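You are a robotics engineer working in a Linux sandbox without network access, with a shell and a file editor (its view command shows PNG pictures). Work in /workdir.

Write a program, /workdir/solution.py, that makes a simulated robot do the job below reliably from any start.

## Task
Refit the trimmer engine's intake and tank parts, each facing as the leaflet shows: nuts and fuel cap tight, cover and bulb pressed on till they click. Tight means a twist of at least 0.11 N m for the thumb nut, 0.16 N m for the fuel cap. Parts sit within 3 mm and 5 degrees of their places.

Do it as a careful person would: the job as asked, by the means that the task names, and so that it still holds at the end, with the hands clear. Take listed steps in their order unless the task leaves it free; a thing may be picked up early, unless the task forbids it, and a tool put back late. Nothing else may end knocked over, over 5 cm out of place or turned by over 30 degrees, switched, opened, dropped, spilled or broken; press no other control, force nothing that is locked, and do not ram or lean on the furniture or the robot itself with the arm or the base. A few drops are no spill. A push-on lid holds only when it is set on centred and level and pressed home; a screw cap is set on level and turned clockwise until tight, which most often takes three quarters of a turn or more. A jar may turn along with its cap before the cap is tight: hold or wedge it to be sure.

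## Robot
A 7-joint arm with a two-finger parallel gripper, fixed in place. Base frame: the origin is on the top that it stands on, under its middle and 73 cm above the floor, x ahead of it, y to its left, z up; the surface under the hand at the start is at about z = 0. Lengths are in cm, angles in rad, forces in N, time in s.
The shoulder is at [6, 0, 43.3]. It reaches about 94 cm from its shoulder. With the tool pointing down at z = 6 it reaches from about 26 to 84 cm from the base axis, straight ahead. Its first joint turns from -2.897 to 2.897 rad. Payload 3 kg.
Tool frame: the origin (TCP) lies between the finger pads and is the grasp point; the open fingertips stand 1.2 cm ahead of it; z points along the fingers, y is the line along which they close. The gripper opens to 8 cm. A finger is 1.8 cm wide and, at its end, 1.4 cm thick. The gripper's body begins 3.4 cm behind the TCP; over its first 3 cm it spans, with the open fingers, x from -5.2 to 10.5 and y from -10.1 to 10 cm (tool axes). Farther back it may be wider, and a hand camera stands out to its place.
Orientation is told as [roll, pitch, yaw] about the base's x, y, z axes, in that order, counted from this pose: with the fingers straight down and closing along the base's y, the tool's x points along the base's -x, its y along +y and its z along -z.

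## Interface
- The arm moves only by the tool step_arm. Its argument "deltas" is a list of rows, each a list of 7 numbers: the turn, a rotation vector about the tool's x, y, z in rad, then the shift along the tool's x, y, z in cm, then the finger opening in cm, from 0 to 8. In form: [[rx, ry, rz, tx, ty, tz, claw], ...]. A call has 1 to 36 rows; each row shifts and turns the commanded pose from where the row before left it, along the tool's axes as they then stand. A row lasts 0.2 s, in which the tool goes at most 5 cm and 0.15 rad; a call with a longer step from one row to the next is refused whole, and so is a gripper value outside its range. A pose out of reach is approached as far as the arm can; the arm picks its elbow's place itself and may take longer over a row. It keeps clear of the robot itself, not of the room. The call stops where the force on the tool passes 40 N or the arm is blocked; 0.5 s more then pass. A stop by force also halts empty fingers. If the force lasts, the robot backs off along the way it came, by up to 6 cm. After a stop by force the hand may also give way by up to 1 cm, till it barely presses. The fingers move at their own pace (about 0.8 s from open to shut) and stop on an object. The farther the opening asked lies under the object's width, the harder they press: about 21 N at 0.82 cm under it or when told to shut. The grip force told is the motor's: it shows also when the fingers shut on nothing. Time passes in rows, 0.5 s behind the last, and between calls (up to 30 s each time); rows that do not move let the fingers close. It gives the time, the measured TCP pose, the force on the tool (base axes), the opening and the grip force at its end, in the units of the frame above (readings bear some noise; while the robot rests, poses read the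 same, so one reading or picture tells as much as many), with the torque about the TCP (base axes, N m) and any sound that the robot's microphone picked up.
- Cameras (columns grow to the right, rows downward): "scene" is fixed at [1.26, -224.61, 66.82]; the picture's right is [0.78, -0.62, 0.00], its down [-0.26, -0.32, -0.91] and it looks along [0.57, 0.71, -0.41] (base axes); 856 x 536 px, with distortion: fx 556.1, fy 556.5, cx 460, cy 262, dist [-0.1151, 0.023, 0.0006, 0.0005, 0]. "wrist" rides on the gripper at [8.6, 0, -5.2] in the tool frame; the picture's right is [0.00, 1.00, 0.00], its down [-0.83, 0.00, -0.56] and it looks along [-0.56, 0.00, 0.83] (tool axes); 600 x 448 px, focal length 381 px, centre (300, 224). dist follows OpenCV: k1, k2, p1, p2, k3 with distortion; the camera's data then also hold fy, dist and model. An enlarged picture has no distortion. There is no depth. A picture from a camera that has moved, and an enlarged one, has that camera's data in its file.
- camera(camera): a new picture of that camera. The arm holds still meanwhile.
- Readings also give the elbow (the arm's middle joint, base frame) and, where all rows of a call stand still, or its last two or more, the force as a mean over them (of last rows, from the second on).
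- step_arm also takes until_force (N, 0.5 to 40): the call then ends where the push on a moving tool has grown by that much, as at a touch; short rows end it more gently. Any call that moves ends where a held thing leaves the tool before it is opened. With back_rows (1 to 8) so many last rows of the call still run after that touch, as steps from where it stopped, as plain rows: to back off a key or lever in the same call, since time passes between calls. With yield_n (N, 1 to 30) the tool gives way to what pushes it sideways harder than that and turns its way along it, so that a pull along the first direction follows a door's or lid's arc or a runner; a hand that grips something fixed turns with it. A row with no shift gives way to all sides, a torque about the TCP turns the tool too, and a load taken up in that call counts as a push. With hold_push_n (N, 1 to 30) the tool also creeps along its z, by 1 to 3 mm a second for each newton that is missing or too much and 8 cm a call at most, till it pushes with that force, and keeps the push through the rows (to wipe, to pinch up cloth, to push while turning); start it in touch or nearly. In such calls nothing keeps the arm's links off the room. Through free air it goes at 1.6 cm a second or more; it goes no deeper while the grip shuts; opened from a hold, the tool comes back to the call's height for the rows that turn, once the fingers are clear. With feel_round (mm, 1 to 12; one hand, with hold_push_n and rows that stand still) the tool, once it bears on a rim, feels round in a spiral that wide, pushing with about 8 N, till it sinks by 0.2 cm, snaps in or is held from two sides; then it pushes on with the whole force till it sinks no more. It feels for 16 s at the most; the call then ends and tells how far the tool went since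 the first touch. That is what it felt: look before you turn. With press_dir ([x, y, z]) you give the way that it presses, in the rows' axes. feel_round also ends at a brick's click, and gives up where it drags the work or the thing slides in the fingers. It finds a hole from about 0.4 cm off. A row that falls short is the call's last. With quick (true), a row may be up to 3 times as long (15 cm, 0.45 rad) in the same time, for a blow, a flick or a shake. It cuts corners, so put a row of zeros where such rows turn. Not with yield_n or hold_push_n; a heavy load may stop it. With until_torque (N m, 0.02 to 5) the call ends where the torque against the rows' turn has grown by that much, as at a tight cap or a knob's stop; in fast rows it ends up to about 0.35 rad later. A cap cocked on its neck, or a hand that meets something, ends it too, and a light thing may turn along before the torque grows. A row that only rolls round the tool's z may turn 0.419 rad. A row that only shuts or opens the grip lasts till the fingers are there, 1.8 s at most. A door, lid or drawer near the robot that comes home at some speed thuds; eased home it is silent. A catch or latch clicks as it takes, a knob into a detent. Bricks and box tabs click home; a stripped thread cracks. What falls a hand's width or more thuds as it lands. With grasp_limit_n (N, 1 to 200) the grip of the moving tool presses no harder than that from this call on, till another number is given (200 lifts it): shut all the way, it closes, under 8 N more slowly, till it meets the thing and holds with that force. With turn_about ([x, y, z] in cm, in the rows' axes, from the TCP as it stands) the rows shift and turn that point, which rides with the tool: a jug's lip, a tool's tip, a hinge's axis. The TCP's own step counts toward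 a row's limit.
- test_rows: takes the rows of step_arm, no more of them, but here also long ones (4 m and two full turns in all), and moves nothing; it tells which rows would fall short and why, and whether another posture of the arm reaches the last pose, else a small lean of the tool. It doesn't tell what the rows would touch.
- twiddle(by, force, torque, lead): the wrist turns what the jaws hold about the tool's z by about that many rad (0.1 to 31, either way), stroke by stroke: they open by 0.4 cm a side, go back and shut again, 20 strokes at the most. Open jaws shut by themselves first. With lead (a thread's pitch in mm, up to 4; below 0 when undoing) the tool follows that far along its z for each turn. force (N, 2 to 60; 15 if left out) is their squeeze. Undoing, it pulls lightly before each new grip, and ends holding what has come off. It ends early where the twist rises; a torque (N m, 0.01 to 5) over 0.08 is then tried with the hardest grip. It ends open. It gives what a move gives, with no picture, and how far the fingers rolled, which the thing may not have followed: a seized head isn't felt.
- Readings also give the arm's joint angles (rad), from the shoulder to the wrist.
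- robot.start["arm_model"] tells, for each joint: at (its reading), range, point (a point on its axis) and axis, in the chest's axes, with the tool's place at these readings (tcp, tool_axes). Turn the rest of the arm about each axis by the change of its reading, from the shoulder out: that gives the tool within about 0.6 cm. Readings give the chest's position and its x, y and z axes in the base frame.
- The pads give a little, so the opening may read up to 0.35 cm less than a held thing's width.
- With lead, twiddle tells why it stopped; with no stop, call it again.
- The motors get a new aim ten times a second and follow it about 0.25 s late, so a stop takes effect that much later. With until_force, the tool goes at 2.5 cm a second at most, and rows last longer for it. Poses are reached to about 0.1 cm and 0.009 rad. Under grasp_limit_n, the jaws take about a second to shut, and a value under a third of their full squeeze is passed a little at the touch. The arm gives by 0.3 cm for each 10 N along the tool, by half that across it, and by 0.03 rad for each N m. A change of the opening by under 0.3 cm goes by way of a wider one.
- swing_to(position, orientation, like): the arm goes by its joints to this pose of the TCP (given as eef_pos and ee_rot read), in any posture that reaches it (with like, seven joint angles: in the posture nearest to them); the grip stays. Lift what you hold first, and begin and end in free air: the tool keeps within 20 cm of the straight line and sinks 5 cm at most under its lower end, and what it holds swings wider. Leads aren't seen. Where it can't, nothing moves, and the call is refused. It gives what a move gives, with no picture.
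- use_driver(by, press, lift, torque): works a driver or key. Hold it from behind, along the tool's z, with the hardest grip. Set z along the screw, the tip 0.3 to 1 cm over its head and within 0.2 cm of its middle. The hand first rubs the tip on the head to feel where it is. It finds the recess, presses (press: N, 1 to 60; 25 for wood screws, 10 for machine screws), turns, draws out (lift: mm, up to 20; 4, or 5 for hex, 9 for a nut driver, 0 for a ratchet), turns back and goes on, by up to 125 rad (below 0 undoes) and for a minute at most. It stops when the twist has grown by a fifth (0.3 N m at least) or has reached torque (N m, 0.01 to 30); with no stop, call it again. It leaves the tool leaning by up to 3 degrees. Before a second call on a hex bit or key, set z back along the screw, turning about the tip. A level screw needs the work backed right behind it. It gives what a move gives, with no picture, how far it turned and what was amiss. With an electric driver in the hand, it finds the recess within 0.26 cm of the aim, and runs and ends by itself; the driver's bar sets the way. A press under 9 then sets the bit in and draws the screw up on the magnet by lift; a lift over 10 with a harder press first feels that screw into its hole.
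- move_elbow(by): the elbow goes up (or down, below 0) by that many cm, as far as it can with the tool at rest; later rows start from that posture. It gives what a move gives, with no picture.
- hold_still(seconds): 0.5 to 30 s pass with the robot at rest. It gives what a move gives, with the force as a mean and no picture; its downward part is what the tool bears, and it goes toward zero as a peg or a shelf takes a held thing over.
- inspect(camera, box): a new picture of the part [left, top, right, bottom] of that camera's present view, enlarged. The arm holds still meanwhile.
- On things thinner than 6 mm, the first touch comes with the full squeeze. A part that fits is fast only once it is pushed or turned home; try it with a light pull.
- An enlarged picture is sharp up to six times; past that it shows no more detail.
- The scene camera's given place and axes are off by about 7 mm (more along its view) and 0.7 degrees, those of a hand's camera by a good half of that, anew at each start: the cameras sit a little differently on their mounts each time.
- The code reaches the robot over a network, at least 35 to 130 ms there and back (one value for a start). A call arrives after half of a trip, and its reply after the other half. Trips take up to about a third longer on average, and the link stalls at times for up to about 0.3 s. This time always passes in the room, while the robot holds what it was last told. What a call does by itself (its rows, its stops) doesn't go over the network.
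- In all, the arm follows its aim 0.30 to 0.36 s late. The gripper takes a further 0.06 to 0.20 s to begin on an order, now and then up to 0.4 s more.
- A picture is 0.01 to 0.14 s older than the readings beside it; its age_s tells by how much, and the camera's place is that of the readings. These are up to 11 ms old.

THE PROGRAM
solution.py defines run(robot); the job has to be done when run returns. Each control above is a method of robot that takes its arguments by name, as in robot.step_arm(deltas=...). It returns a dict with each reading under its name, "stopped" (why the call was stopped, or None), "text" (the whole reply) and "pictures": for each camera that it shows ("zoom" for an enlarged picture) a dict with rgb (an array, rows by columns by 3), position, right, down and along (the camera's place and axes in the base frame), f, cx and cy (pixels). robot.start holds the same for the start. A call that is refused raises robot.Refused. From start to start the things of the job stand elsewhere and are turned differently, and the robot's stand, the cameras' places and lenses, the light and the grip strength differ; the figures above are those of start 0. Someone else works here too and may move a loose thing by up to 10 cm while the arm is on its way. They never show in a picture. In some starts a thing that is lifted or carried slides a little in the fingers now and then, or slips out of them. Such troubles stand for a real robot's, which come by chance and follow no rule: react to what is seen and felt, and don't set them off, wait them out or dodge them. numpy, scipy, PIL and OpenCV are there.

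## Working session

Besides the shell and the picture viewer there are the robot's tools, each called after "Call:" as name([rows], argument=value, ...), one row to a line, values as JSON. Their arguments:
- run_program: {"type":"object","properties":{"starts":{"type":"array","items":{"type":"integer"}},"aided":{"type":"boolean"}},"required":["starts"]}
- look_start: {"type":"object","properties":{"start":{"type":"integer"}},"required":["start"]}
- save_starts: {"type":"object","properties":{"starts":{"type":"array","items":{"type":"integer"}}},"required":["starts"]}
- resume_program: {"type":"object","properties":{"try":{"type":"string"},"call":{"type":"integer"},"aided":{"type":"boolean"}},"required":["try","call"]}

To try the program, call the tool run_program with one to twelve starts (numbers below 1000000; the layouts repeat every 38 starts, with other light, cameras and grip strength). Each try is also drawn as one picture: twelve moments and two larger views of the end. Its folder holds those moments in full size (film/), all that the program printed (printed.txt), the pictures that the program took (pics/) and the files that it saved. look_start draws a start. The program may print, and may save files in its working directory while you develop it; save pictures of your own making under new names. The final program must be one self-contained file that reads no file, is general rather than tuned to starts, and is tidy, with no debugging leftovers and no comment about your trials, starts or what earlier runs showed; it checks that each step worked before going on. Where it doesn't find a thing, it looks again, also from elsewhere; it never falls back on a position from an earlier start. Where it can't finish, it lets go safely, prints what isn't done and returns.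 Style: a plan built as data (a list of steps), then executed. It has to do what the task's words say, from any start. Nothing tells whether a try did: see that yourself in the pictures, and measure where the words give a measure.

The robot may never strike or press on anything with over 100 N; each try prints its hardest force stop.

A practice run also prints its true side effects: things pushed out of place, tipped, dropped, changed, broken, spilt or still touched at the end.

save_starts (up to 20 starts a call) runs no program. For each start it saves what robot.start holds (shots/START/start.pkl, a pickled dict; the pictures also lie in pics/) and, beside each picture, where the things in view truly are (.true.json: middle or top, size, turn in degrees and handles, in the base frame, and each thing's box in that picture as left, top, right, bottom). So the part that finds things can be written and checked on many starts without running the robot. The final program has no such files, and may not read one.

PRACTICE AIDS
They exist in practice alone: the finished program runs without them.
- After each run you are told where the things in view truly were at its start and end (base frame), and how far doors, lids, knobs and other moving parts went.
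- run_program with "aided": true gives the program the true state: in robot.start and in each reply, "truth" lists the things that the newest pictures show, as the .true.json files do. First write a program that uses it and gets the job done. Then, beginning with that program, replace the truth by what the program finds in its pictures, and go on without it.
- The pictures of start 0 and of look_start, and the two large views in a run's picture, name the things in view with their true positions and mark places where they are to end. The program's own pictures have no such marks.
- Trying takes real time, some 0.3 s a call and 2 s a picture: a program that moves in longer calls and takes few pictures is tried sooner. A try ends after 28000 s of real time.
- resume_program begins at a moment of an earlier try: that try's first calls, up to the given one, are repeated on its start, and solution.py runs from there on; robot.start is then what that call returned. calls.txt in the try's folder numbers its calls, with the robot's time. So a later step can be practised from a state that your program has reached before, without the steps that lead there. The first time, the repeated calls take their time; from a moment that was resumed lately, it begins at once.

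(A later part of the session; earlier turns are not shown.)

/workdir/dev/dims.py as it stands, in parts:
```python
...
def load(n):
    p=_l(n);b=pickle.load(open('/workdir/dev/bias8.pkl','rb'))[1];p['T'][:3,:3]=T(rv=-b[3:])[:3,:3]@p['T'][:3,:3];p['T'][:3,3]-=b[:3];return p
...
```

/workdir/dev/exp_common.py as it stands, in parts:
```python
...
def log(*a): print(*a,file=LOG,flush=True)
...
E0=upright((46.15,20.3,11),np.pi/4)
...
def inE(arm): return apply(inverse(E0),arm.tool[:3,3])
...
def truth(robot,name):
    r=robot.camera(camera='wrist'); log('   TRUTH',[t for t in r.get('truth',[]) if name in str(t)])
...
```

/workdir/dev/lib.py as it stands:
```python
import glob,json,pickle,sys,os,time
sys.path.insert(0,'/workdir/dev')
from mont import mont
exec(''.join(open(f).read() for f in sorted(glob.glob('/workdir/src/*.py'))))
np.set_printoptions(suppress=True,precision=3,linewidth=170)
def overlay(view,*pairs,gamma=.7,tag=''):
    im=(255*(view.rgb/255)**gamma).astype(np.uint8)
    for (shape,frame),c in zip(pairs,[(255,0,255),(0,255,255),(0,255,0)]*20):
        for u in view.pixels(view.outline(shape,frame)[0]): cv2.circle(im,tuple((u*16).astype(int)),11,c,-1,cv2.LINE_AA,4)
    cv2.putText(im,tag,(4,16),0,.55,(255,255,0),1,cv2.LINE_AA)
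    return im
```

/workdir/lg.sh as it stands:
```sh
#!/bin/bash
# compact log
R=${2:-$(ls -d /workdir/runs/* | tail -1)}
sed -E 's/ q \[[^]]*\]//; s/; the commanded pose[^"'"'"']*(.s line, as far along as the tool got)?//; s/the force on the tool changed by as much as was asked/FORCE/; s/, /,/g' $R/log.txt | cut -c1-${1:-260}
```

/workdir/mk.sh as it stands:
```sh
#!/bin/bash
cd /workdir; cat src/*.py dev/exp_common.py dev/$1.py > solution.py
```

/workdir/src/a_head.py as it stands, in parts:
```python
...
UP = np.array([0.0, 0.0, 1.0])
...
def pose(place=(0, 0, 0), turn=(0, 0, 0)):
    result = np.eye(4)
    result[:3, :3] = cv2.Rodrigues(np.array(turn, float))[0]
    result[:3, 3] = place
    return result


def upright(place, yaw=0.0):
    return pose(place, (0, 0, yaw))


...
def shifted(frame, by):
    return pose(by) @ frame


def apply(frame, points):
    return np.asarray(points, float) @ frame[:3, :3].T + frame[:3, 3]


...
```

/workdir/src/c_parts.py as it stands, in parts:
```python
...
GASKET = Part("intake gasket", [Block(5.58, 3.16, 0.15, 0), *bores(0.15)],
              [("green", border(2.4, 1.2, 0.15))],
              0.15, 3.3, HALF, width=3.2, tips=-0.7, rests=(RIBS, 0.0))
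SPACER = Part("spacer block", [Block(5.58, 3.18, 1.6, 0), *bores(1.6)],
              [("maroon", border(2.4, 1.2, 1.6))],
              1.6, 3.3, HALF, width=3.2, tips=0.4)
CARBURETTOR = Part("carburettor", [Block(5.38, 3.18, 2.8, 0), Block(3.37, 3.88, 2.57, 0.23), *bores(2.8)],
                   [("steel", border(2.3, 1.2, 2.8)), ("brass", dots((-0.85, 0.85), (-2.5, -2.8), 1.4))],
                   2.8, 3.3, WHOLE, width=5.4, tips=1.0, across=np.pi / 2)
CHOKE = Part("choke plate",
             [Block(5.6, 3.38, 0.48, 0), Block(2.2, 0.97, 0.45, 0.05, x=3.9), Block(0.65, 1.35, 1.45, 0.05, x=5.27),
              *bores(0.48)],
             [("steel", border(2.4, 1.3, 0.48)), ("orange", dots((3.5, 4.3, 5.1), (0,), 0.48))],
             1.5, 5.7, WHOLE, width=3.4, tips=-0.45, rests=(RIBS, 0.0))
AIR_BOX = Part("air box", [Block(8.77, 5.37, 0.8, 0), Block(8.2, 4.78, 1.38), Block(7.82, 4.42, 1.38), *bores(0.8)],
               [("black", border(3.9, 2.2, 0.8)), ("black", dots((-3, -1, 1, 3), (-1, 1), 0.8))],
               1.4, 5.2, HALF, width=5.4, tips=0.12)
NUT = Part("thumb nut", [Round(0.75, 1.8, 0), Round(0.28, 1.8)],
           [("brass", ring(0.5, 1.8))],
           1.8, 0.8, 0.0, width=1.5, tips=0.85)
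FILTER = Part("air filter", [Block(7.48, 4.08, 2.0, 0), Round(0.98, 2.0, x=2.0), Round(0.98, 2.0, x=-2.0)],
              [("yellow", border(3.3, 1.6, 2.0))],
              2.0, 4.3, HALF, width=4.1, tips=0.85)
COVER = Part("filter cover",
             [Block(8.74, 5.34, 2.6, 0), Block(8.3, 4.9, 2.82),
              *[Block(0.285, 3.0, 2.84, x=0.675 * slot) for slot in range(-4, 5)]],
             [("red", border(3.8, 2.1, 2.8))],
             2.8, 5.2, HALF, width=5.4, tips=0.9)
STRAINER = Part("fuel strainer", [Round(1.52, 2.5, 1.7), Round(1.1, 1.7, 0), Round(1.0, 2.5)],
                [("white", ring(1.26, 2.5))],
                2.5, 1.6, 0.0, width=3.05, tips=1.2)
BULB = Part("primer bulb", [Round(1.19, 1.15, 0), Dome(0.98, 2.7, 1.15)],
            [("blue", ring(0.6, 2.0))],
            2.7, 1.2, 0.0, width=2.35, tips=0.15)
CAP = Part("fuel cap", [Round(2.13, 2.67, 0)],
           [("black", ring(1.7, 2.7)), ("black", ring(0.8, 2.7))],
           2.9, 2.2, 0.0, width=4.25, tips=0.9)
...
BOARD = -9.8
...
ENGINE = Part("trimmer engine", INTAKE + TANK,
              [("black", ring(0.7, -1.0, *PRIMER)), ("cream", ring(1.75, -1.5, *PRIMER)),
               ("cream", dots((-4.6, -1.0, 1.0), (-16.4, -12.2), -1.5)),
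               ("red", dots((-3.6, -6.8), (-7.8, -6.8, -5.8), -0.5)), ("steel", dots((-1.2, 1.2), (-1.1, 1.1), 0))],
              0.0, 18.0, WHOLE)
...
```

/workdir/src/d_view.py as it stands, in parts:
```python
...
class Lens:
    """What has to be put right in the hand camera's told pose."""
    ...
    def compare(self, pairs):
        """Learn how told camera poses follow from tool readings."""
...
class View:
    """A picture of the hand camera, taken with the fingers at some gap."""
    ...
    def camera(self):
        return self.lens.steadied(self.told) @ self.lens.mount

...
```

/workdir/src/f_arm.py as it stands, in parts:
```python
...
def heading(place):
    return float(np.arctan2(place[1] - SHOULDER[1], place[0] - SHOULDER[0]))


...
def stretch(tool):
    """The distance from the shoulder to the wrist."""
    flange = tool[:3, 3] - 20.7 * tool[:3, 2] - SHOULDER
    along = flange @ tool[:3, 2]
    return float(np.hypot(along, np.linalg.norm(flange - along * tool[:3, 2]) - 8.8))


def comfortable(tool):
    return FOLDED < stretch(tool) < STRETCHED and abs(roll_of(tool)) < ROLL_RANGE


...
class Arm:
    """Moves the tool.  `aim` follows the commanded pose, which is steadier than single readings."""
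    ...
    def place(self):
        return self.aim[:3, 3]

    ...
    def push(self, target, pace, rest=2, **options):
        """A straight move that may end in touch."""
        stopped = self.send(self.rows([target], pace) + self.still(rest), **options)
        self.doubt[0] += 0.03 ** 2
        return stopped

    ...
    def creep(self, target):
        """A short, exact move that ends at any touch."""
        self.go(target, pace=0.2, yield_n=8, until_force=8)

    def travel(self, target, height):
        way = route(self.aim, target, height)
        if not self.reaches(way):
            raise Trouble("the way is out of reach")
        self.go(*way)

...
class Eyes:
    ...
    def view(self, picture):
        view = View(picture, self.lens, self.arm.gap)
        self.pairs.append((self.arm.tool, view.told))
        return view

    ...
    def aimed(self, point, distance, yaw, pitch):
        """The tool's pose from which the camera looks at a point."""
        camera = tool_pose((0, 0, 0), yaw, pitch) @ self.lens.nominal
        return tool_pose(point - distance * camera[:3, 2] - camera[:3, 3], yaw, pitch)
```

```bash
cd /workdir; cat > dev/exp11.py <<'EOF'
def run(robot):
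    arm=Arm(robot); arm.opening=0
    A=arm.aim.copy()
    for dx,dy,dyaw in ((0,.06,0),(0,.12,0),(0,.18,0),(0,.24,0),(.1,.12,0),(-.1,.12,0),(0,0,-.017),(0,.06,-.017),(0,.12,-.017),(0,.18,-.017),(0,.24,-.017),(.1,.12,-.017),(.2,.12,-.017),(-.1,.12,-.017)):
        T=shifted(A,E0[:3,:3]@(dx,dy,0))@pose(turn=(0,0,-dyaw))
        arm.push(shifted(arm.aim,UP*(A[2,3]+.25-arm.place[2])),.15,yield_n=3)
        arm.creep(shifted(T,UP*.25))
        arm.push(shifted(T,-UP*.7),.06,until_force=4,yield_n=6)
        log('hop',dx,dy,dyaw,inE(arm),arm.clicks)
        if arm.clicks: break
    truth(robot,'cover')
EOF
./mk.sh exp11
```

```text
(no output)
```

Call:
resume_program(try="021_start1", call=341, aided=true)

```text
start 1: the program ran to its end; ended at 700 s after 22 calls; force stops 0; side effects: engine cover is still touched; picture: runs/023_start1/film.png
truly, at the start (base frame, cm): intake gasket middle [38.0, -15.0, 3.1], turned 45.0 degrees; spacer block middle [37.5, 0.0, 2.0], turned 45.0 degrees; carburettor middle [29.2, -7.9, 2.6], turned 45.0 degrees; choke plate middle [44.2, -8.8, 3.8], turned 45.0 degrees; air box middle [25.5, 4.2, 1.9], turned 45.0 degrees; air filter middle [68.9, 30.8, 2.2], turned 45.0 degrees; fuel strainer middle [83.4, 30.4, 2.5], turned 45.0 degrees; thumb nut middle [73.2, 20.2, 2.1], turned 45.0 degrees; thumb nut middle [77.4, 24.4, 2.1], turned 45.0 degrees; filter cover middle [61.5, 38.9, 2.6], turned 45.0 degrees; fuel cap middle [77.8, 38.2, 2.7], turned 45.0 degrees; trimmer engine middle [50.4, 16.8, 9.5], turned 45.0 degrees
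truly, at the end (base frame, cm): intake gasket middle [46.1, 20.3, 11.1], turned 45.0 degrees; spacer block middle [46.2, 20.3, 12.0], turned 45.0 degrees; carburettor middle [46.4, 20.1, 14.1], turned 45.0 degrees; air box middle [46.2, 20.3, 16.7], turned 44.0 degrees; fuel strainer middle [83.4, 30.4, 2.5], turned 45.0 degrees; filter cover middle [46.2, 20.3, 18.3], turned 44.0 degrees; fuel cap middle [77.8, 38.2, 2.7], turned 45.0 degrees; trimmer engine middle [50.4, 16.8, 9.5], turned 45.0 degrees; brown work board middle [50.9, 15.6, 1.5], turned 45.0 degrees; leaflet middle [33.2, 44.1, 13.3], turned 47.0 degrees
```

```bash
cd /workdir; ./lg.sh 200 | grep -B1 hop | grep -v '^--'
```

```text
    . 668.0 [46.11,20.3,19.43] [0.0,0.0,0.785] F [-0.6,-0.6,0.7] T [0.05,0.01,-0.03] g 5.36 35.3 el -0.6 ["stopped in row 9: FORCE"]
hop 0 0.06 0 [-0.028  0.028  8.43 ] 0
    . 673.0 [46.01,20.34,19.46] [0.0,0.0,0.785] F [0.6,0.2,-0.2] T [0.02,0.0,0.02] g 5.36 34.6 el -0.9 ["stopped in row 9: FORCE"]
hop 0 0.12 0 [-0.071  0.127  8.46 ] 0
    . 678.0 [46.03,20.38,19.43] [0.0,0.0,0.785] F [1.0,-0.1,0.3] T [-0.01,-0.02,0.02] g 5.36 34.8 el -0.6 ["stopped in row 9: FORCE"]
hop 0 0.18 0 [-0.028  0.141  8.43 ] 0
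    . 683.1 [46.05,20.44,19.45] [-0.002,0.002,0.785] F [0.3,0.5,2.5] T [-0.04,0.05,0.02] g 5.36 34.2 el -0.9 ["stopped in row 9: FORCE"]
hop 0 0.24 0 [0.028 0.17  8.45 ] 0
    . 688.0 [46.18,20.46,19.46] [0.0,0.002,0.785] F [-0.6,0.4,-0.2] T [0.01,0.04,0.04] g 5.36 34.8 el -0.4 ["stopped in row 8: FORCE"]
hop 0.1 0.12 0 [0.134 0.092 8.46 ] 0
    . 693.2 [46.07,20.28,19.44] [0.0,0.0,0.785] F [0.0,-0.8,1.0] T [0.01,-0.04,0.01] g 5.36 35.1 el -1.0 ["stopped in row 9: FORCE"]
hop -0.1 0.12 0 [-0.071  0.042  8.44 ] 0
    . 700.0 [46.14,20.33,18.87] [0.0,0.002,0.768] F [1.3,0.7,-1.9] T [-0.04,0.04,0.02] g 5.36 34.9 el -0.8 ['heard: snap',"stopped in row 18: FORCE"]
hop 0 0 -0.017 [0.014 0.028 7.87 ] 1
```

```bash
cd /workdir; cat > dev/exp12.py <<'EOF'
def run(robot):
    arm=Arm(robot); eyes=Eyes(robot,arm); P=[]
    def shot():
        r=robot.camera(camera='wrist'); p=r['pictures']['wrist']; eyes.view(p)
        P.append(dict(p,rgb=cv2.imencode('.png',p['rgb'][...,:3])[1],gap=arm.gap,tool=arm.tool))
    arm.travel(eyes.aimed(np.array((55,0,0.)),55,0,.5),40); shot()
    for x in (0,-24,24):
        pt=apply(E0,(x,-7,BOARD)); h=heading(pt)
        for lean in (.5,.4,.3,.2,.1,0):
            t=eyes.aimed(pt,42,h,lean)
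            if comfortable(t): break
        log(x,lean,stretch(t)); arm.travel(t,30); shot()
    pickle.dump(P,open('sv.pkl','wb'))
EOF
./mk.sh exp12
```

```text
(no output)
```

Call:
run_program(starts=[0,3,4,5,7,9,10,11,12,13,14,15], aided=true)

```text
start 0: the program ran to its end; ended at 15 s after 13 calls; force stops 0; side effects: none; picture: runs/024_start0/film.png
truly, at the start (base frame, cm): intake gasket middle [38.0, -15.0, 3.1], turned 45.0 degrees; spacer block middle [37.5, 0.0, 2.0], turned 45.0 degrees; carburettor middle [29.2, -7.9, 2.6], turned 45.0 degrees; choke plate middle [44.2, -8.8, 3.8], turned 45.0 degrees; air box middle [25.5, 4.2, 1.9], turned 45.0 degrees; air filter middle [68.9, 30.8, 2.2], turned 45.0 degrees; fuel strainer middle [83.4, 30.4, 2.5], turned 45.0 degrees; thumb nut middle [73.2, 20.2, 2.1], turned 45.0 degrees; thumb nut middle [77.4, 24.4, 2.1], turned 45.0 degrees; filter cover middle [61.5, 38.9, 2.6], turned 45.0 degrees; fuel cap middle [77.8, 38.2, 2.7], turned 45.0 degrees; primer bulb middle [71.1, 44.9, 2.6], turned 45.0 degrees; leaflet middle [35.4, 44.0, 13.3], turned 52.0 degrees
truly, at the end (base frame, cm): intake gasket middle [38.0, -15.0, 3.1], turned 45.0 degrees; spacer block middle [37.5, 0.0, 2.0], turned 45.0 degrees; carburettor middle [29.2, -7.9, 2.6], turned 45.0 degrees; choke plate middle [44.2, -8.8, 3.8], turned 45.0 degrees; air box middle [25.5, 4.2, 1.9], turned 45.0 degrees; air filter middle [68.9, 30.8, 2.2], turned 45.0 degrees; fuel strainer middle [83.4, 30.4, 2.5], turned 45.0 degrees; thumb nut middle [73.2, 20.2, 2.1], turned 45.0 degrees; thumb nut middle [77.4, 24.4, 2.1], turned 45.0 degrees; filter cover middle [61.5, 38.9, 2.6], turned 45.0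 degrees; fuel cap middle [77.8, 38.2, 2.7], turned 45.0 degrees; primer bulb middle [71.1, 44.9, 2.6], turned 45.0 degrees; trimmer engine middle [50.4, 16.8, 9.5], turned 45.0 degrees; brown work board middle [50.9, 15.6, 1.5], turned 45.0 degrees; leaflet middle [35.4, 44.0, 13.3], turned 52.0 degrees

start 3: the program ran to its end; ended at 13 s after 13 calls; force stops 0; side effects: none; picture: runs/024_start3/film.png
truly, at the start (base frame, cm): intake gasket middle [38.0, -15.0, 3.1], turned 45.0 degrees; spacer block middle [37.5, 0.0, 2.0], turned 45.0 degrees; carburettor middle [29.2, -7.9, 2.6], turned 45.0 degrees; choke plate middle [44.2, -8.8, 3.8], turned 45.0 degrees; air box middle [25.5, 4.2, 1.9], turned 45.0 degrees; air filter middle [68.9, 30.8, 2.2], turned 45.0 degrees; fuel strainer middle [83.4, 30.4, 2.5], turned 45.0 degrees; thumb nut middle [73.2, 20.2, 2.1], turned 45.0 degrees; thumb nut middle [77.4, 24.4, 2.1], turned 45.0 degrees; filter cover middle [61.5, 38.9, 2.6], turned 45.0 degrees; fuel cap middle [77.8, 38.2, 2.7], turned 45.0 degrees; primer bulb middle [71.1, 44.9, 2.6], turned 45.0 degrees; trimmer engine middle [50.4, 16.8, 9.5], turned 45.0 degrees
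truly, at the end (base frame, cm): intake gasket middle [38.0, -15.0, 3.1], turned 45.0 degrees; spacer block middle [37.5, 0.0, 2.0], turned 45.0 degrees; carburettor middle [29.2, -7.9, 2.6], turned 45.0 degrees; choke plate middle [44.2, -8.8, 3.8], turned 45.0 degrees; air box middle [25.5, 4.2, 1.9], turned 45.0 degrees; air filter middle [68.9, 30.8, 2.2], turned 45.0 degrees; fuel strainer middle [83.4, 30.4, 2.5], turned 45.0 degrees; thumb nut middle [73.2, 20.2, 2.1], turned 45.0 degrees; thumb nut middle [77.4, 24.4, 2.1], turned 45.0 degrees; filter cover middle [61.5, 38.9, 2.6], turned 45.0 degrees; fuel cap middle [77.8, 38.2, 2.7], turned 45.0 degrees; primer bulb middle [71.1, 44.9, 2.6], turned 45.0 degrees; trimmer engine middle [50.4, 16.8, 9.5], turned 45.0 degrees; brown work board middle [50.9, 15.6, 1.5], turned 45.0 degrees; leaflet middle [31.7, 41.2, 13.3], turned 43.0 degrees

start 4: the program ran to its end; ended at 13 s after 13 calls; force stops 0; side effects: none; picture: runs/024_start4/film.png
truly, at the start (base frame, cm): intake gasket middle [38.0, -15.0, 3.1], turned 45.0 degrees; spacer block middle [37.5, 0.0, 2.0], turned 45.0 degrees; carburettor middle [29.2, -7.9, 2.6], turned 45.0 degrees; choke plate middle [44.2, -8.8, 3.8], turned 45.0 degrees; air box middle [25.5, 4.2, 1.9], turned 45.0 degrees; air filter middle [68.9, 30.8, 2.2], turned 45.0 degrees; fuel strainer middle [83.4, 30.4, 2.5], turned 45.0 degrees; thumb nut middle [73.2, 20.2, 2.1], turned 45.0 degrees; thumb nut middle [77.4, 24.4, 2.1], turned 45.0 degrees; filter cover middle [61.5, 38.9, 2.6], turned 45.0 degrees; fuel cap middle [77.8, 38.2, 2.7], turned 45.0 degrees; primer bulb middle [71.1, 44.9, 2.6], turned 45.0 degrees; trimmer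 engine middle [50.4, 16.8, 9.5], turned 45.0 degrees; brown work board middle [50.9, 15.6, 1.5], turned 45.0 degrees; leaflet middle [26.4, 37.6, 13.3], turned 54.0 degrees
truly, at the end (base frame, cm): intake gasket middle [38.0, -15.0, 3.1], turned 45.0 degrees; spacer block middle [37.5, 0.0, 2.0], turned 45.0 degrees; carburettor middle [29.2, -7.9, 2.6], turned 45.0 degrees; choke plate middle [44.2, -8.8, 3.8], turned 45.0 degrees; air box middle [25.5, 4.2, 1.9], turned 45.0 degrees; air filter middle [68.9, 30.8, 2.2], turned 45.0 degrees; fuel strainer middle [83.4, 30.4, 2.5], turned 45.0 degrees; thumb nut middle [73.2, 20.2, 2.1], turned 45.0 degrees; thumb nut middle [77.4, 24.4, 2.1], turned 45.0 degrees; filter cover middle [61.5, 38.9, 2.6], turned 45.0 degrees; fuel cap middle [77.8, 38.2, 2.7], turned 45.0 degrees; primer bulb middle [71.1, 44.9, 2.6], turned 45.0 degrees; trimmer engine middle [50.4, 16.8, 9.5], turned 45.0 degrees; brown work board middle [50.9, 15.6, 1.5], turned 45.0 degrees

start 5: the program ran to its end; ended at 14 s after 13 calls; force stops 0; side effects: none; picture: runs/024_start5/film.png
truly, at the start (base frame, cm): intake gasket middle [38.0, -15.0, 3.1], turned 45.0 degrees; spacer block middle [37.5, 0.0, 2.0], turned 45.0 degrees; carburettor middle [29.2, -7.9, 2.6], turned 45.0 degrees; choke plate middle [44.2, -8.8, 3.8], turned 45.0 degrees; air box middle [25.5, 4.2, 1.9], turned 45.0 degrees; air filter middle [68.9, 30.8, 2.2], turned 45.0 degrees; fuel strainer middle [83.4, 30.4, 2.5], turned 45.0 degrees; thumb nut middle [73.2, 20.2, 2.1], turned 45.0 degrees; thumb nut middle [77.4, 24.4, 2.1], turned 45.0 degrees; filter cover middle [61.5, 38.9, 2.6], turned 45.0 degrees; fuel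 cap middle [77.8, 38.2, 2.7], turned 45.0 degrees; primer bulb middle [71.1, 44.9, 2.6], turned 45.0 degrees; leaflet middle [24.0, 41.0, 13.3], turned 20.0 degrees; trimmer engine middle [50.4, 16.8, 9.5], turned 45.0 degrees; brown work board middle [50.9, 15.6, 1.5], turned 45.0 degrees
truly, at the end (base frame, cm): intake gasket middle [38.0, -15.0, 3.1], turned 45.0 degrees; spacer block middle [37.5, 0.0, 2.0], turned 45.0 degrees; carburettor middle [29.2, -7.9, 2.6], turned 45.0 degrees; choke plate middle [44.2, -8.8, 3.8], turned 45.0 degrees; air box middle [25.5, 4.2, 1.9], turned 45.0 degrees; air filter middle [68.9, 30.8, 2.2], turned 45.0 degrees; fuel strainer middle [83.4, 30.4, 2.5], turned 45.0 degrees; thumb nut middle [73.2, 20.2, 2.1], turned 45.0 degrees; thumb nut middle [77.4, 24.4, 2.1], turned 45.0 degrees; filter cover middle [61.5, 38.9, 2.6], turned 45.0 degrees; fuel cap middle [77.8, 38.2, 2.7], turned 45.0 degrees; primer bulb middle [71.1, 44.9, 2.6], turned 45.0 degrees; trimmer engine middle [50.4, 16.8, 9.5], turned 45.0 degrees; brown work board middle [50.9, 15.6, 1.5], turned 45.0 degrees

start 7: the program ran to its end; ended at 14 s after 13 calls; force stops 0; side effects: none; picture: runs/024_start7/film.png
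truly, at the start (base frame, cm): intake gasket middle [38.0, -15.0, 3.1], turned 45.0 degrees; spacer block middle [37.5, 0.0, 2.0], turned 45.0 degrees; carburettor middle [29.2, -7.9, 2.6], turned 45.0 degrees; choke plate middle [44.2, -8.8, 3.8], turned 45.0 degrees; air box middle [25.5, 4.2, 1.9], turned 45.0 degrees; air filter middle [68.9, 30.8, 2.2], turned 45.0 degrees; fuel strainer middle [83.4, 30.4, 2.5], turned 45.0 degrees; thumb nut middle [73.2, 20.2, 2.1], turned 45.0 degrees; thumb nut middle [77.4, 24.4, 2.1], turned 45.0 degrees; filter cover middle [61.5, 38.9, 2.6], turned 45.0 degrees; fuel cap middle [77.8, 38.2, 2.7], turned 45.0 degrees; trimmer engine middle [50.4, 16.8, 9.5], turned 45.0 degrees; brown work board middle [50.9, 15.6, 1.5], turned 45.0 degrees
truly, at the end (base frame, cm): intake gasket middle [38.0, -15.0, 3.1], turned 45.0 degrees; spacer block middle [37.5, 0.0, 2.0], turned 45.0 degrees; carburettor middle [29.2, -7.9, 2.6], turned 45.0 degrees; choke plate middle [44.2, -8.8, 3.8], turned 45.0 degrees; air box middle [25.5, 4.2, 1.9], turned 45.0 degrees; air filter middle [68.9, 30.8, 2.2], turned 45.0 degrees; fuel strainer middle [83.4, 30.4, 2.5], turned 45.0 degrees; thumb nut middle [73.2, 20.2, 2.1], turned 45.0 degrees; thumb nut middle [77.4, 24.4, 2.1], turned 45.0 degrees; filter cover middle [61.5, 38.9, 2.6], turned 45.0 degrees; fuel cap middle [77.8, 38.2, 2.7], turned 45.0 degrees; primer bulb middle [71.1, 44.9, 2.6], turned 45.0 degrees; trimmer engine middle [50.4, 16.8, 9.5], turned 45.0 degrees; brown work board middle [50.9, 15.6, 1.5], turned 45.0 degrees

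start 9: the program ran to its end; ended at 14 s after 13 calls; force stops 0; side effects: none; picture: runs/024_start9/film.png
truly, at the start (base frame, cm): intake gasket middle [38.0, -15.0, 3.1], turned 45.0 degrees; spacer block middle [37.5, 0.0, 2.0], turned 45.0 degrees; carburettor middle [29.2, -7.9, 2.6], turned 45.0 degrees; choke plate middle [44.2, -8.8, 3.8], turned 45.0 degrees; air box middle [25.5, 4.2, 1.9], turned 45.0 degrees; air filter middle [68.9, 30.8, 2.2], turned 45.0 degrees; fuel strainer middle [83.4, 30.4, 2.5], turned 45.0 degrees; thumb nut middle [73.2, 20.2, 2.1], turned 45.0 degrees; thumb nut middle [77.4, 24.4, 2.1], turned 45.0 degrees; filter cover middle [61.5, 38.9, 2.6], turned 45.0 degrees; fuel cap middle [77.8, 38.2, 2.7], turned 45.0 degrees; primer bulb middle [71.1, 44.9, 2.6], turned 45.0 degrees; trimmer engine middle [50.4, 16.8, 9.5], turned 45.0 degrees; brown work board middle [50.9, 15.6, 1.5], turned 45.0 degrees
truly, at the end (base frame, cm): intake gasket middle [38.0, -15.0, 3.1], turned 45.0 degrees; spacer block middle [37.5, 0.0, 2.0], turned 45.0 degrees; carburettor middle [29.2, -7.9, 2.6], turned 45.0 degrees; choke plate middle [44.2, -8.8, 3.8], turned 45.0 degrees; air box middle [25.5, 4.2, 1.9], turned 45.0 degrees; air filter middle [68.9, 30.8, 2.2], turned 45.0 degrees; fuel strainer middle [83.4, 30.4, 2.5], turned 45.0 degrees; thumb nut middle [73.2, 20.2, 2.1], turned 45.0 degrees; thumb nut middle [77.4, 24.4, 2.1], turned 45.0 degrees; filter cover middle [61.5, 38.9, 2.6], turned 45.0 degrees; fuel cap middle [77.8, 38.2, 2.7], turned 45.0 degrees; primer bulb middle [71.1, 44.9, 2.6], turned 45.0 degrees; trimmer engine middle [50.4, 16.8, 9.5], turned 45.0 degrees; brown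 work board middle [50.9, 15.6, 1.5], turned 45.0 degrees; leaflet middle [37.5, 46.9, 13.3], turned 45.0 degrees

start 10: the program ran to its end; ended at 14 s after 13 calls; force stops 0; side effects: none; picture: runs/024_start10/film.png
truly, at the start (base frame, cm): intake gasket middle [38.0, -15.0, 3.1], turned 45.0 degrees; spacer block middle [37.5, 0.0, 2.0], turned 45.0 degrees; carburettor middle [29.2, -8.0, 2.6], turned 45.0 degrees; choke plate middle [44.2, -8.8, 3.8], turned 45.0 degrees; air box middle [25.5, 4.2, 1.9], turned 45.0 degrees; air filter middle [68.9, 30.8, 2.2], turned 45.0 degrees; fuel strainer middle [83.4, 30.4, 2.5], turned 45.0 degrees; thumb nut middle [73.2, 20.2, 2.1], turned 45.0 degrees; filter cover middle [61.5, 38.9, 2.6], turned 45.0 degrees; fuel cap middle [77.8, 38.2, 2.7], turned 45.0 degrees; primer bulb middle [71.1, 44.9, 2.6], turned 45.0 degrees
truly, at the end (base frame, cm): intake gasket middle [38.0, -15.0, 3.1], turned 45.0 degrees; spacer block middle [37.5, 0.0, 2.0], turned 45.0 degrees; carburettor middle [29.2, -8.0, 2.6], turned 45.0 degrees; choke plate middle [44.2, -8.8, 3.8], turned 45.0 degrees; air box middle [25.5, 4.2, 1.9], turned 45.0 degrees; air filter middle [68.9, 30.8, 2.2], turned 45.0 degrees; fuel strainer middle [83.4, 30.4, 2.5], turned 45.0 degrees; thumb nut middle [73.2, 20.2, 2.1], turned 45.0 degrees; thumb nut middle [77.4, 24.4, 2.1], turned 45.0 degrees; filter cover middle [61.5, 38.9, 2.6], turned 45.0 degrees; fuel cap middle [77.8, 38.2, 2.7], turned 45.0 degrees; primer bulb middle [71.1, 44.9, 2.6], turned 45.0 degrees; trimmer engine middle [50.4, 16.8, 9.5], turned 45.0 degrees; brown work board middle [50.9, 15.6, 1.5], turned 45.0 degrees

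start 11: the program ran to its end; ended at 13 s after 13 calls; force stops 0; side effects: none; picture: runs/024_start11/film.png
truly, at the start (base frame, cm): intake gasket middle [38.0, -15.0, 3.1], turned 45.0 degrees; spacer block middle [37.5, 0.0, 2.0], turned 45.0 degrees; carburettor middle [29.2, -8.0, 2.6], turned 45.0 degrees; choke plate middle [44.2, -8.8, 3.8], turned 45.0 degrees; air box middle [25.5, 4.2, 1.9], turned 45.0 degrees; air filter middle [68.9, 30.8, 2.2], turned 45.0 degrees; fuel strainer middle [83.4, 30.4, 2.5], turned 45.0 degrees; thumb nut middle [73.2, 20.2, 2.1], turned 45.0 degrees; thumb nut middle [77.4, 24.4, 2.1], turned 45.0 degrees; filter cover middle [61.5, 38.9, 2.6], turned 45.0 degrees; fuel cap middle [77.8, 38.2, 2.7], turned 45.0 degrees; primer bulb middle [71.1, 44.9, 2.6], turned 45.0 degrees; trimmer engine middle [50.4, 16.8, 9.5], turned 45.0 degrees; brown work board middle [50.9, 15.6, 1.5], turned 45.0 degrees
truly, at the end (base frame, cm): intake gasket middle [38.0, -15.0, 3.1], turned 45.0 degrees; spacer block middle [37.5, 0.0, 2.0], turned 45.0 degrees; carburettor middle [29.2, -8.0, 2.6], turned 45.0 degrees; choke plate middle [44.2, -8.8, 3.8], turned 45.0 degrees; air box middle [25.5, 4.2, 1.9], turned 45.0 degrees; air filter middle [68.9, 30.8, 2.2], turned 45.0 degrees; fuel strainer middle [83.4, 30.4, 2.5], turned 45.0 degrees; thumb nut middle [73.2, 20.2, 2.1], turned 45.0 degrees; thumb nut middle [77.4, 24.4, 2.1], turned 45.0 degrees; filter cover middle [61.5, 38.9, 2.6], turned 45.0 degrees; fuel cap middle [77.8, 38.2, 2.7], turned 45.0 degrees; primer bulb middle [71.1, 44.9, 2.6], turned 45.0 degrees; trimmer engine middle [50.4, 16.8, 9.5], turned 45.0 degrees;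 brown work board middle [50.9, 15.6, 1.5], turned 45.0 degrees; leaflet middle [36.6, 43.5, 13.3], turned 42.0 degrees

start 12: the program ran to its end; ended at 13 s after 13 calls; force stops 0; side effects: none; picture: runs/024_start12/film.png
truly, at the start (base frame, cm): intake gasket middle [38.0, -15.0, 3.1], turned 45.0 degrees; spacer block middle [37.5, 0.0, 2.0], turned 45.0 degrees; carburettor middle [29.2, -7.9, 2.6], turned 45.0 degrees; choke plate middle [44.2, -8.8, 3.8], turned 45.0 degrees; air box middle [25.5, 4.2, 1.9], turned 45.0 degrees; air filter middle [68.9, 30.8, 2.2], turned 45.0 degrees; fuel strainer middle [83.4, 30.4, 2.5], turned 45.0 degrees; thumb nut middle [73.2, 20.2, 2.1], turned 45.0 degrees; thumb nut middle [77.4, 24.4, 2.1], turned 45.0 degrees; filter cover middle [61.5, 38.9, 2.6], turned 45.0 degrees; fuel cap middle [77.8, 38.2, 2.7], turned 45.0 degrees; trimmer engine middle [50.4, 16.8, 9.5], turned 45.0 degrees; brown work board middle [50.9, 15.6, 1.5], turned 45.0 degrees; leaflet middle [28.7, 33.5, 13.3], turned 49.0 degrees
truly, at the end (base frame, cm): intake gasket middle [38.0, -15.0, 3.1], turned 45.0 degrees; spacer block middle [37.5, 0.0, 2.0], turned 45.0 degrees; carburettor middle [29.2, -7.9, 2.6], turned 45.0 degrees; choke plate middle [44.2, -8.8, 3.8], turned 45.0 degrees; air box middle [25.5, 4.2, 1.9], turned 45.0 degrees; air filter middle [68.9, 30.8, 2.2], turned 45.0 degrees; fuel strainer middle [83.4, 30.4, 2.5], turned 45.0 degrees; thumb nut middle [73.2, 20.2, 2.1], turned 45.0 degrees; thumb nut middle [77.4, 24.4, 2.1], turned 45.0 degrees; filter cover middle [61.5, 38.9, 2.6], turned 45.0 degrees; fuel cap middle [77.8, 38.2, 2.7], turned 45.0 degrees; primer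 bulb middle [71.1, 44.9, 2.6], turned 45.0 degrees; trimmer engine middle [50.4, 16.8, 9.5], turned 45.0 degrees; brown work board middle [50.9, 15.6, 1.5], turned 45.0 degrees

start 13: the program ran to its end; ended at 13 s after 13 calls; force stops 0; side effects: none; picture: runs/024_start13/film.png
truly, at the start (base frame, cm): intake gasket middle [38.0, -15.0, 3.1], turned 45.0 degrees; spacer block middle [37.5, 0.0, 2.0], turned 45.0 degrees; carburettor middle [29.2, -7.9, 2.6], turned 45.0 degrees; choke plate middle [44.2, -8.8, 3.8], turned 45.0 degrees; air box middle [25.5, 4.2, 1.9], turned 45.0 degrees; air filter middle [68.9, 30.8, 2.2], turned 45.0 degrees; fuel strainer middle [83.4, 30.4, 2.5], turned 45.0 degrees; thumb nut middle [73.2, 20.2, 2.1], turned 45.0 degrees; thumb nut middle [77.4, 24.4, 2.1], turned 45.0 degrees; filter cover middle [61.5, 38.9, 2.6], turned 45.0 degrees; fuel cap middle [77.8, 38.2, 2.7], turned 45.0 degrees; primer bulb middle [71.1, 44.9, 2.6], turned 45.0 degrees; trimmer engine middle [50.4, 16.8, 9.5], turned 45.0 degrees; brown work board middle [50.9, 15.6, 1.5], turned 45.0 degrees
truly, at the end (base frame, cm): intake gasket middle [38.0, -15.0, 3.1], turned 45.0 degrees; spacer block middle [37.5, 0.0, 2.0], turned 45.0 degrees; carburettor middle [29.2, -7.9, 2.6], turned 45.0 degrees; choke plate middle [44.2, -8.8, 3.8], turned 45.0 degrees; air box middle [25.5, 4.2, 1.9], turned 45.0 degrees; air filter middle [68.9, 30.8, 2.2], turned 45.0 degrees; fuel strainer middle [83.4, 30.4, 2.5], turned 45.0 degrees; thumb nut middle [73.2, 20.2, 2.1], turned 45.0 degrees; thumb nut middle [77.4, 24.4, 2.1], turned 45.0 degrees; filter cover middle [61.5, 38.9, 2.6], turned 45.0 degrees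; fuel cap middle [77.8, 38.2, 2.7], turned 45.0 degrees; primer bulb middle [71.1, 44.9, 2.6], turned 45.0 degrees; trimmer engine middle [50.4, 16.8, 9.5], turned 45.0 degrees; brown work board middle [50.9, 15.6, 1.5], turned 45.0 degrees; leaflet middle [33.2, 43.6, 13.3], turned 47.0 degrees

start 14: the program ran to its end; ended at 13 s after 13 calls; force stops 0; side effects: none; picture: runs/024_start14/film.png
truly, at the start (base frame, cm): intake gasket middle [38.0, -15.0, 3.1], turned 45.0 degrees; spacer block middle [37.5, 0.0, 2.0], turned 45.0 degrees; carburettor middle [29.2, -7.9, 2.6], turned 45.0 degrees; choke plate middle [44.2, -8.8, 3.8], turned 45.0 degrees; air box middle [25.5, 4.2, 1.9], turned 45.0 degrees; air filter middle [68.9, 30.8, 2.2], turned 45.0 degrees; fuel strainer middle [83.4, 30.4, 2.5], turned 45.0 degrees; thumb nut middle [73.2, 20.2, 2.1], turned 45.0 degrees; thumb nut middle [77.4, 24.4, 2.1], turned 45.0 degrees; filter cover middle [61.5, 38.9, 2.6], turned 45.0 degrees; fuel cap middle [77.8, 38.2, 2.7], turned 45.0 degrees; primer bulb middle [71.1, 44.9, 2.6], turned 45.0 degrees; trimmer engine middle [50.4, 16.8, 9.5], turned 45.0 degrees; brown work board middle [50.9, 15.6, 1.5], turned 45.0 degrees
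truly, at the end (base frame, cm): intake gasket middle [38.0, -15.0, 3.1], turned 45.0 degrees; spacer block middle [37.5, 0.0, 2.0], turned 45.0 degrees; carburettor middle [29.2, -7.9, 2.6], turned 45.0 degrees; choke plate middle [44.2, -8.8, 3.8], turned 45.0 degrees; air box middle [25.5, 4.2, 1.9], turned 45.0 degrees; air filter middle [68.9, 30.8, 2.2], turned 45.0 degrees; fuel strainer middle [83.4, 30.4, 2.5], turned 45.0 degrees; thumb nut middle [73.2, 20.2, 2.1], turned 45.0 degrees; thumb nut middle [77.4, 24.4, 2.1], turned 45.0 degrees; filter cover middle [61.5, 38.9, 2.6], turned 45.0 degrees; fuel cap middle [77.8, 38.2, 2.7], turned 45.0 degrees; primer bulb middle [71.1, 44.9, 2.6], turned 45.0 degrees; trimmer engine middle [50.4, 16.8, 9.5], turned 45.0 degrees; brown work board middle [50.9, 15.6, 1.5], turned 45.0 degrees; leaflet middle [30.6, 37.8, 13.3], turned 42.0 degrees

start 15: the program ran to its end; ended at 14 s after 13 calls; force stops 0; side effects: none; picture: runs/024_start15/film.png
truly, at the start (base frame, cm): intake gasket middle [38.0, -15.0, 3.1], turned 45.0 degrees; spacer block middle [37.5, 0.0, 2.0], turned 45.0 degrees; carburettor middle [29.2, -8.0, 2.6], turned 45.0 degrees; choke plate middle [44.2, -8.8, 3.8], turned 45.0 degrees; air box middle [25.5, 4.2, 1.9], turned 45.0 degrees; air filter middle [68.9, 30.8, 2.2], turned 45.0 degrees; fuel strainer middle [83.4, 30.4, 2.5], turned 45.0 degrees; thumb nut middle [73.2, 20.2, 2.1], turned 45.0 degrees; filter cover middle [61.5, 38.9, 2.6], turned 45.0 degrees; fuel cap middle [77.8, 38.2, 2.7], turned 45.0 degrees; primer bulb middle [71.1, 44.9, 2.6], turned 45.0 degrees; trimmer engine middle [50.4, 16.8, 9.5], turned 45.0 degrees;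 brown work board middle [50.9, 15.6, 1.5], turned 45.0 degrees
truly, at the end (base frame, cm): intake gasket middle [38.0, -15.0, 3.1], turned 45.0 degrees; spacer block middle [37.5, 0.0, 2.0], turned 45.0 degrees; carburettor middle [29.2, -8.0, 2.6], turned 45.0 degrees; choke plate middle [44.2, -8.8, 3.8], turned 45.0 degrees; air box middle [25.5, 4.2, 1.9], turned 45.0 degrees; air filter middle [68.9, 30.8, 2.2], turned 45.0 degrees; fuel strainer middle [83.4, 30.4, 2.5], turned 45.0 degrees; thumb nut middle [73.2, 20.2, 2.1], turned 45.0 degrees; thumb nut middle [77.4, 24.4, 2.1], turned 45.0 degrees; filter cover middle [61.5, 38.9, 2.6], turned 45.0 degrees; fuel cap middle [77.8, 38.2, 2.7], turned 45.0 degrees; primer bulb middle [71.1, 44.9, 2.6], turned 45.0 degrees; trimmer engine middle [50.4, 16.8, 9.5], turned 45.0 degrees; brown work board middle [50.9, 15.6, 1.5], turned 45.0 degrees; leaflet middle [32.4, 41.5, 13.3], turned 47.0 degrees
```

```bash
cd /workdir; ./lg.sh 200
```

```text
    . 0.0 [47.43,6.27,32.85] [0.0,0.0,0.0] F [-0.6,-0.4,-0.2] T [-0.02,-0.02,-0.01] g 7.99 0.0 el 0.4 
    . 2.8 [54.61,0.06,46.17] [0.0,0.494,0.004] F [-0.1,-0.54,0.9] T [0.01,0.03,-0.03] g 7.99 0.1 el 0.2 
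0 0.5 52.52617622252708
    . 5.6 [51.94,15.67,34.25] [0.002,0.506,0.325] F [0.03,0.39,-0.41] T [0.0,-0.01,0.03] g 7.99 0.1 el -0.6 
-24 0.5 34.086676756720244
    . 8.8 [35.1,-1.66,34.5] [0.0,0.506,-0.057] F [-0.43,-0.46,-0.33] T [0.04,-0.02,-0.01] g 7.99 0.0 el -0.9 
24 0.4 68.87628402503569
    . 13.4 [66.0,31.32,34.49] [0.002,0.404,0.478] F [0.37,-0.19,0.84] T [-0.01,0.02,0.01] g 7.99 0.0 el -1.7 
```

```bash
cd /workdir; cat dev/mont.py; cat > dev/sv.py <<'EOF'
from lib import *
E0=upright((46.15,20.3,11),np.pi/4)
TRUE={GASKET:[(38.01,-14.99,3.0)],SPACER:[(37.47,0.01,1.2)],CARBURETTOR:[(28.96,-7.78,1.2)],CHOKE:[(43.19,-9.84,3.0)],AIR_BOX:[(25.45,4.25,1.2)],FILTER:[(68.92,30.76,1.2)],NUT:[(73.17,20.17,1.2),(77.4,24.4,1.2)],COVER:[(61.49,38.88,1.2)],STRAINER:[(83.4,30.43,1.2)],CAP:[(77.82,38.23,1.2)],BULB:[(71.07,44.94,1.2)],ENGINE:[(46.15,20.3,11)]}
def mkview(p,lens):
    return View(dict(p,rgb=cv2.imdecode(p['rgb'],1)),lens,p['gap'])
def load_sv(f):
    P=pickle.load(open(f,'rb')); lens=Lens(); vs=[mkview(p,lens) for p in P]; lens.compare([(p['tool'],v.told) for p,v in zip(P,vs)]); return vs
SV={f.split('/')[-2]:f for f in sorted(glob.glob('/workdir/runs/*/sv.pkl'))}
EOF
cd dev; cat > t3.py <<'EOF'
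from sv import *
ims=[]
for i,(k,f) in enumerate(SV.items()):
    vs=load_sv(f); ims.append(overlay(vs[[0,2,3][i%3]],gamma=1,tag=k))
cv2.imwrite('/workdir/pics/m.png',np.vstack([np.hstack(ims[i:i+3]) for i in range(0,12,3)])[...,::-1])
EOF
python3 t3.py
```

```text
import sys
from PIL import Image
def mont(files,out='/workdir/pics/m.png',cols=2,scale=1):
    ims=[Image.open(f).convert('RGB') if isinstance(f,str) else Image.fromarray(f) for f in files]
    ims=[i.resize((int(i.width*scale),int(i.height*scale)),Image.LANCZOS) for i in ims] if scale!=1 else ims
    w=max(i.width for i in ims);h=max(i.height for i in ims)
    W=Image.new('RGB',(w*cols,h*((len(ims)+cols-1)//cols)))
    for k,i in enumerate(ims): W.paste(i,(w*(k%cols),h*(k//cols)))
    W.save(out)
if __name__=='__main__': mont(sys.argv[3:],cols=int(sys.argv[1]),scale=float(sys.argv[2]))
```

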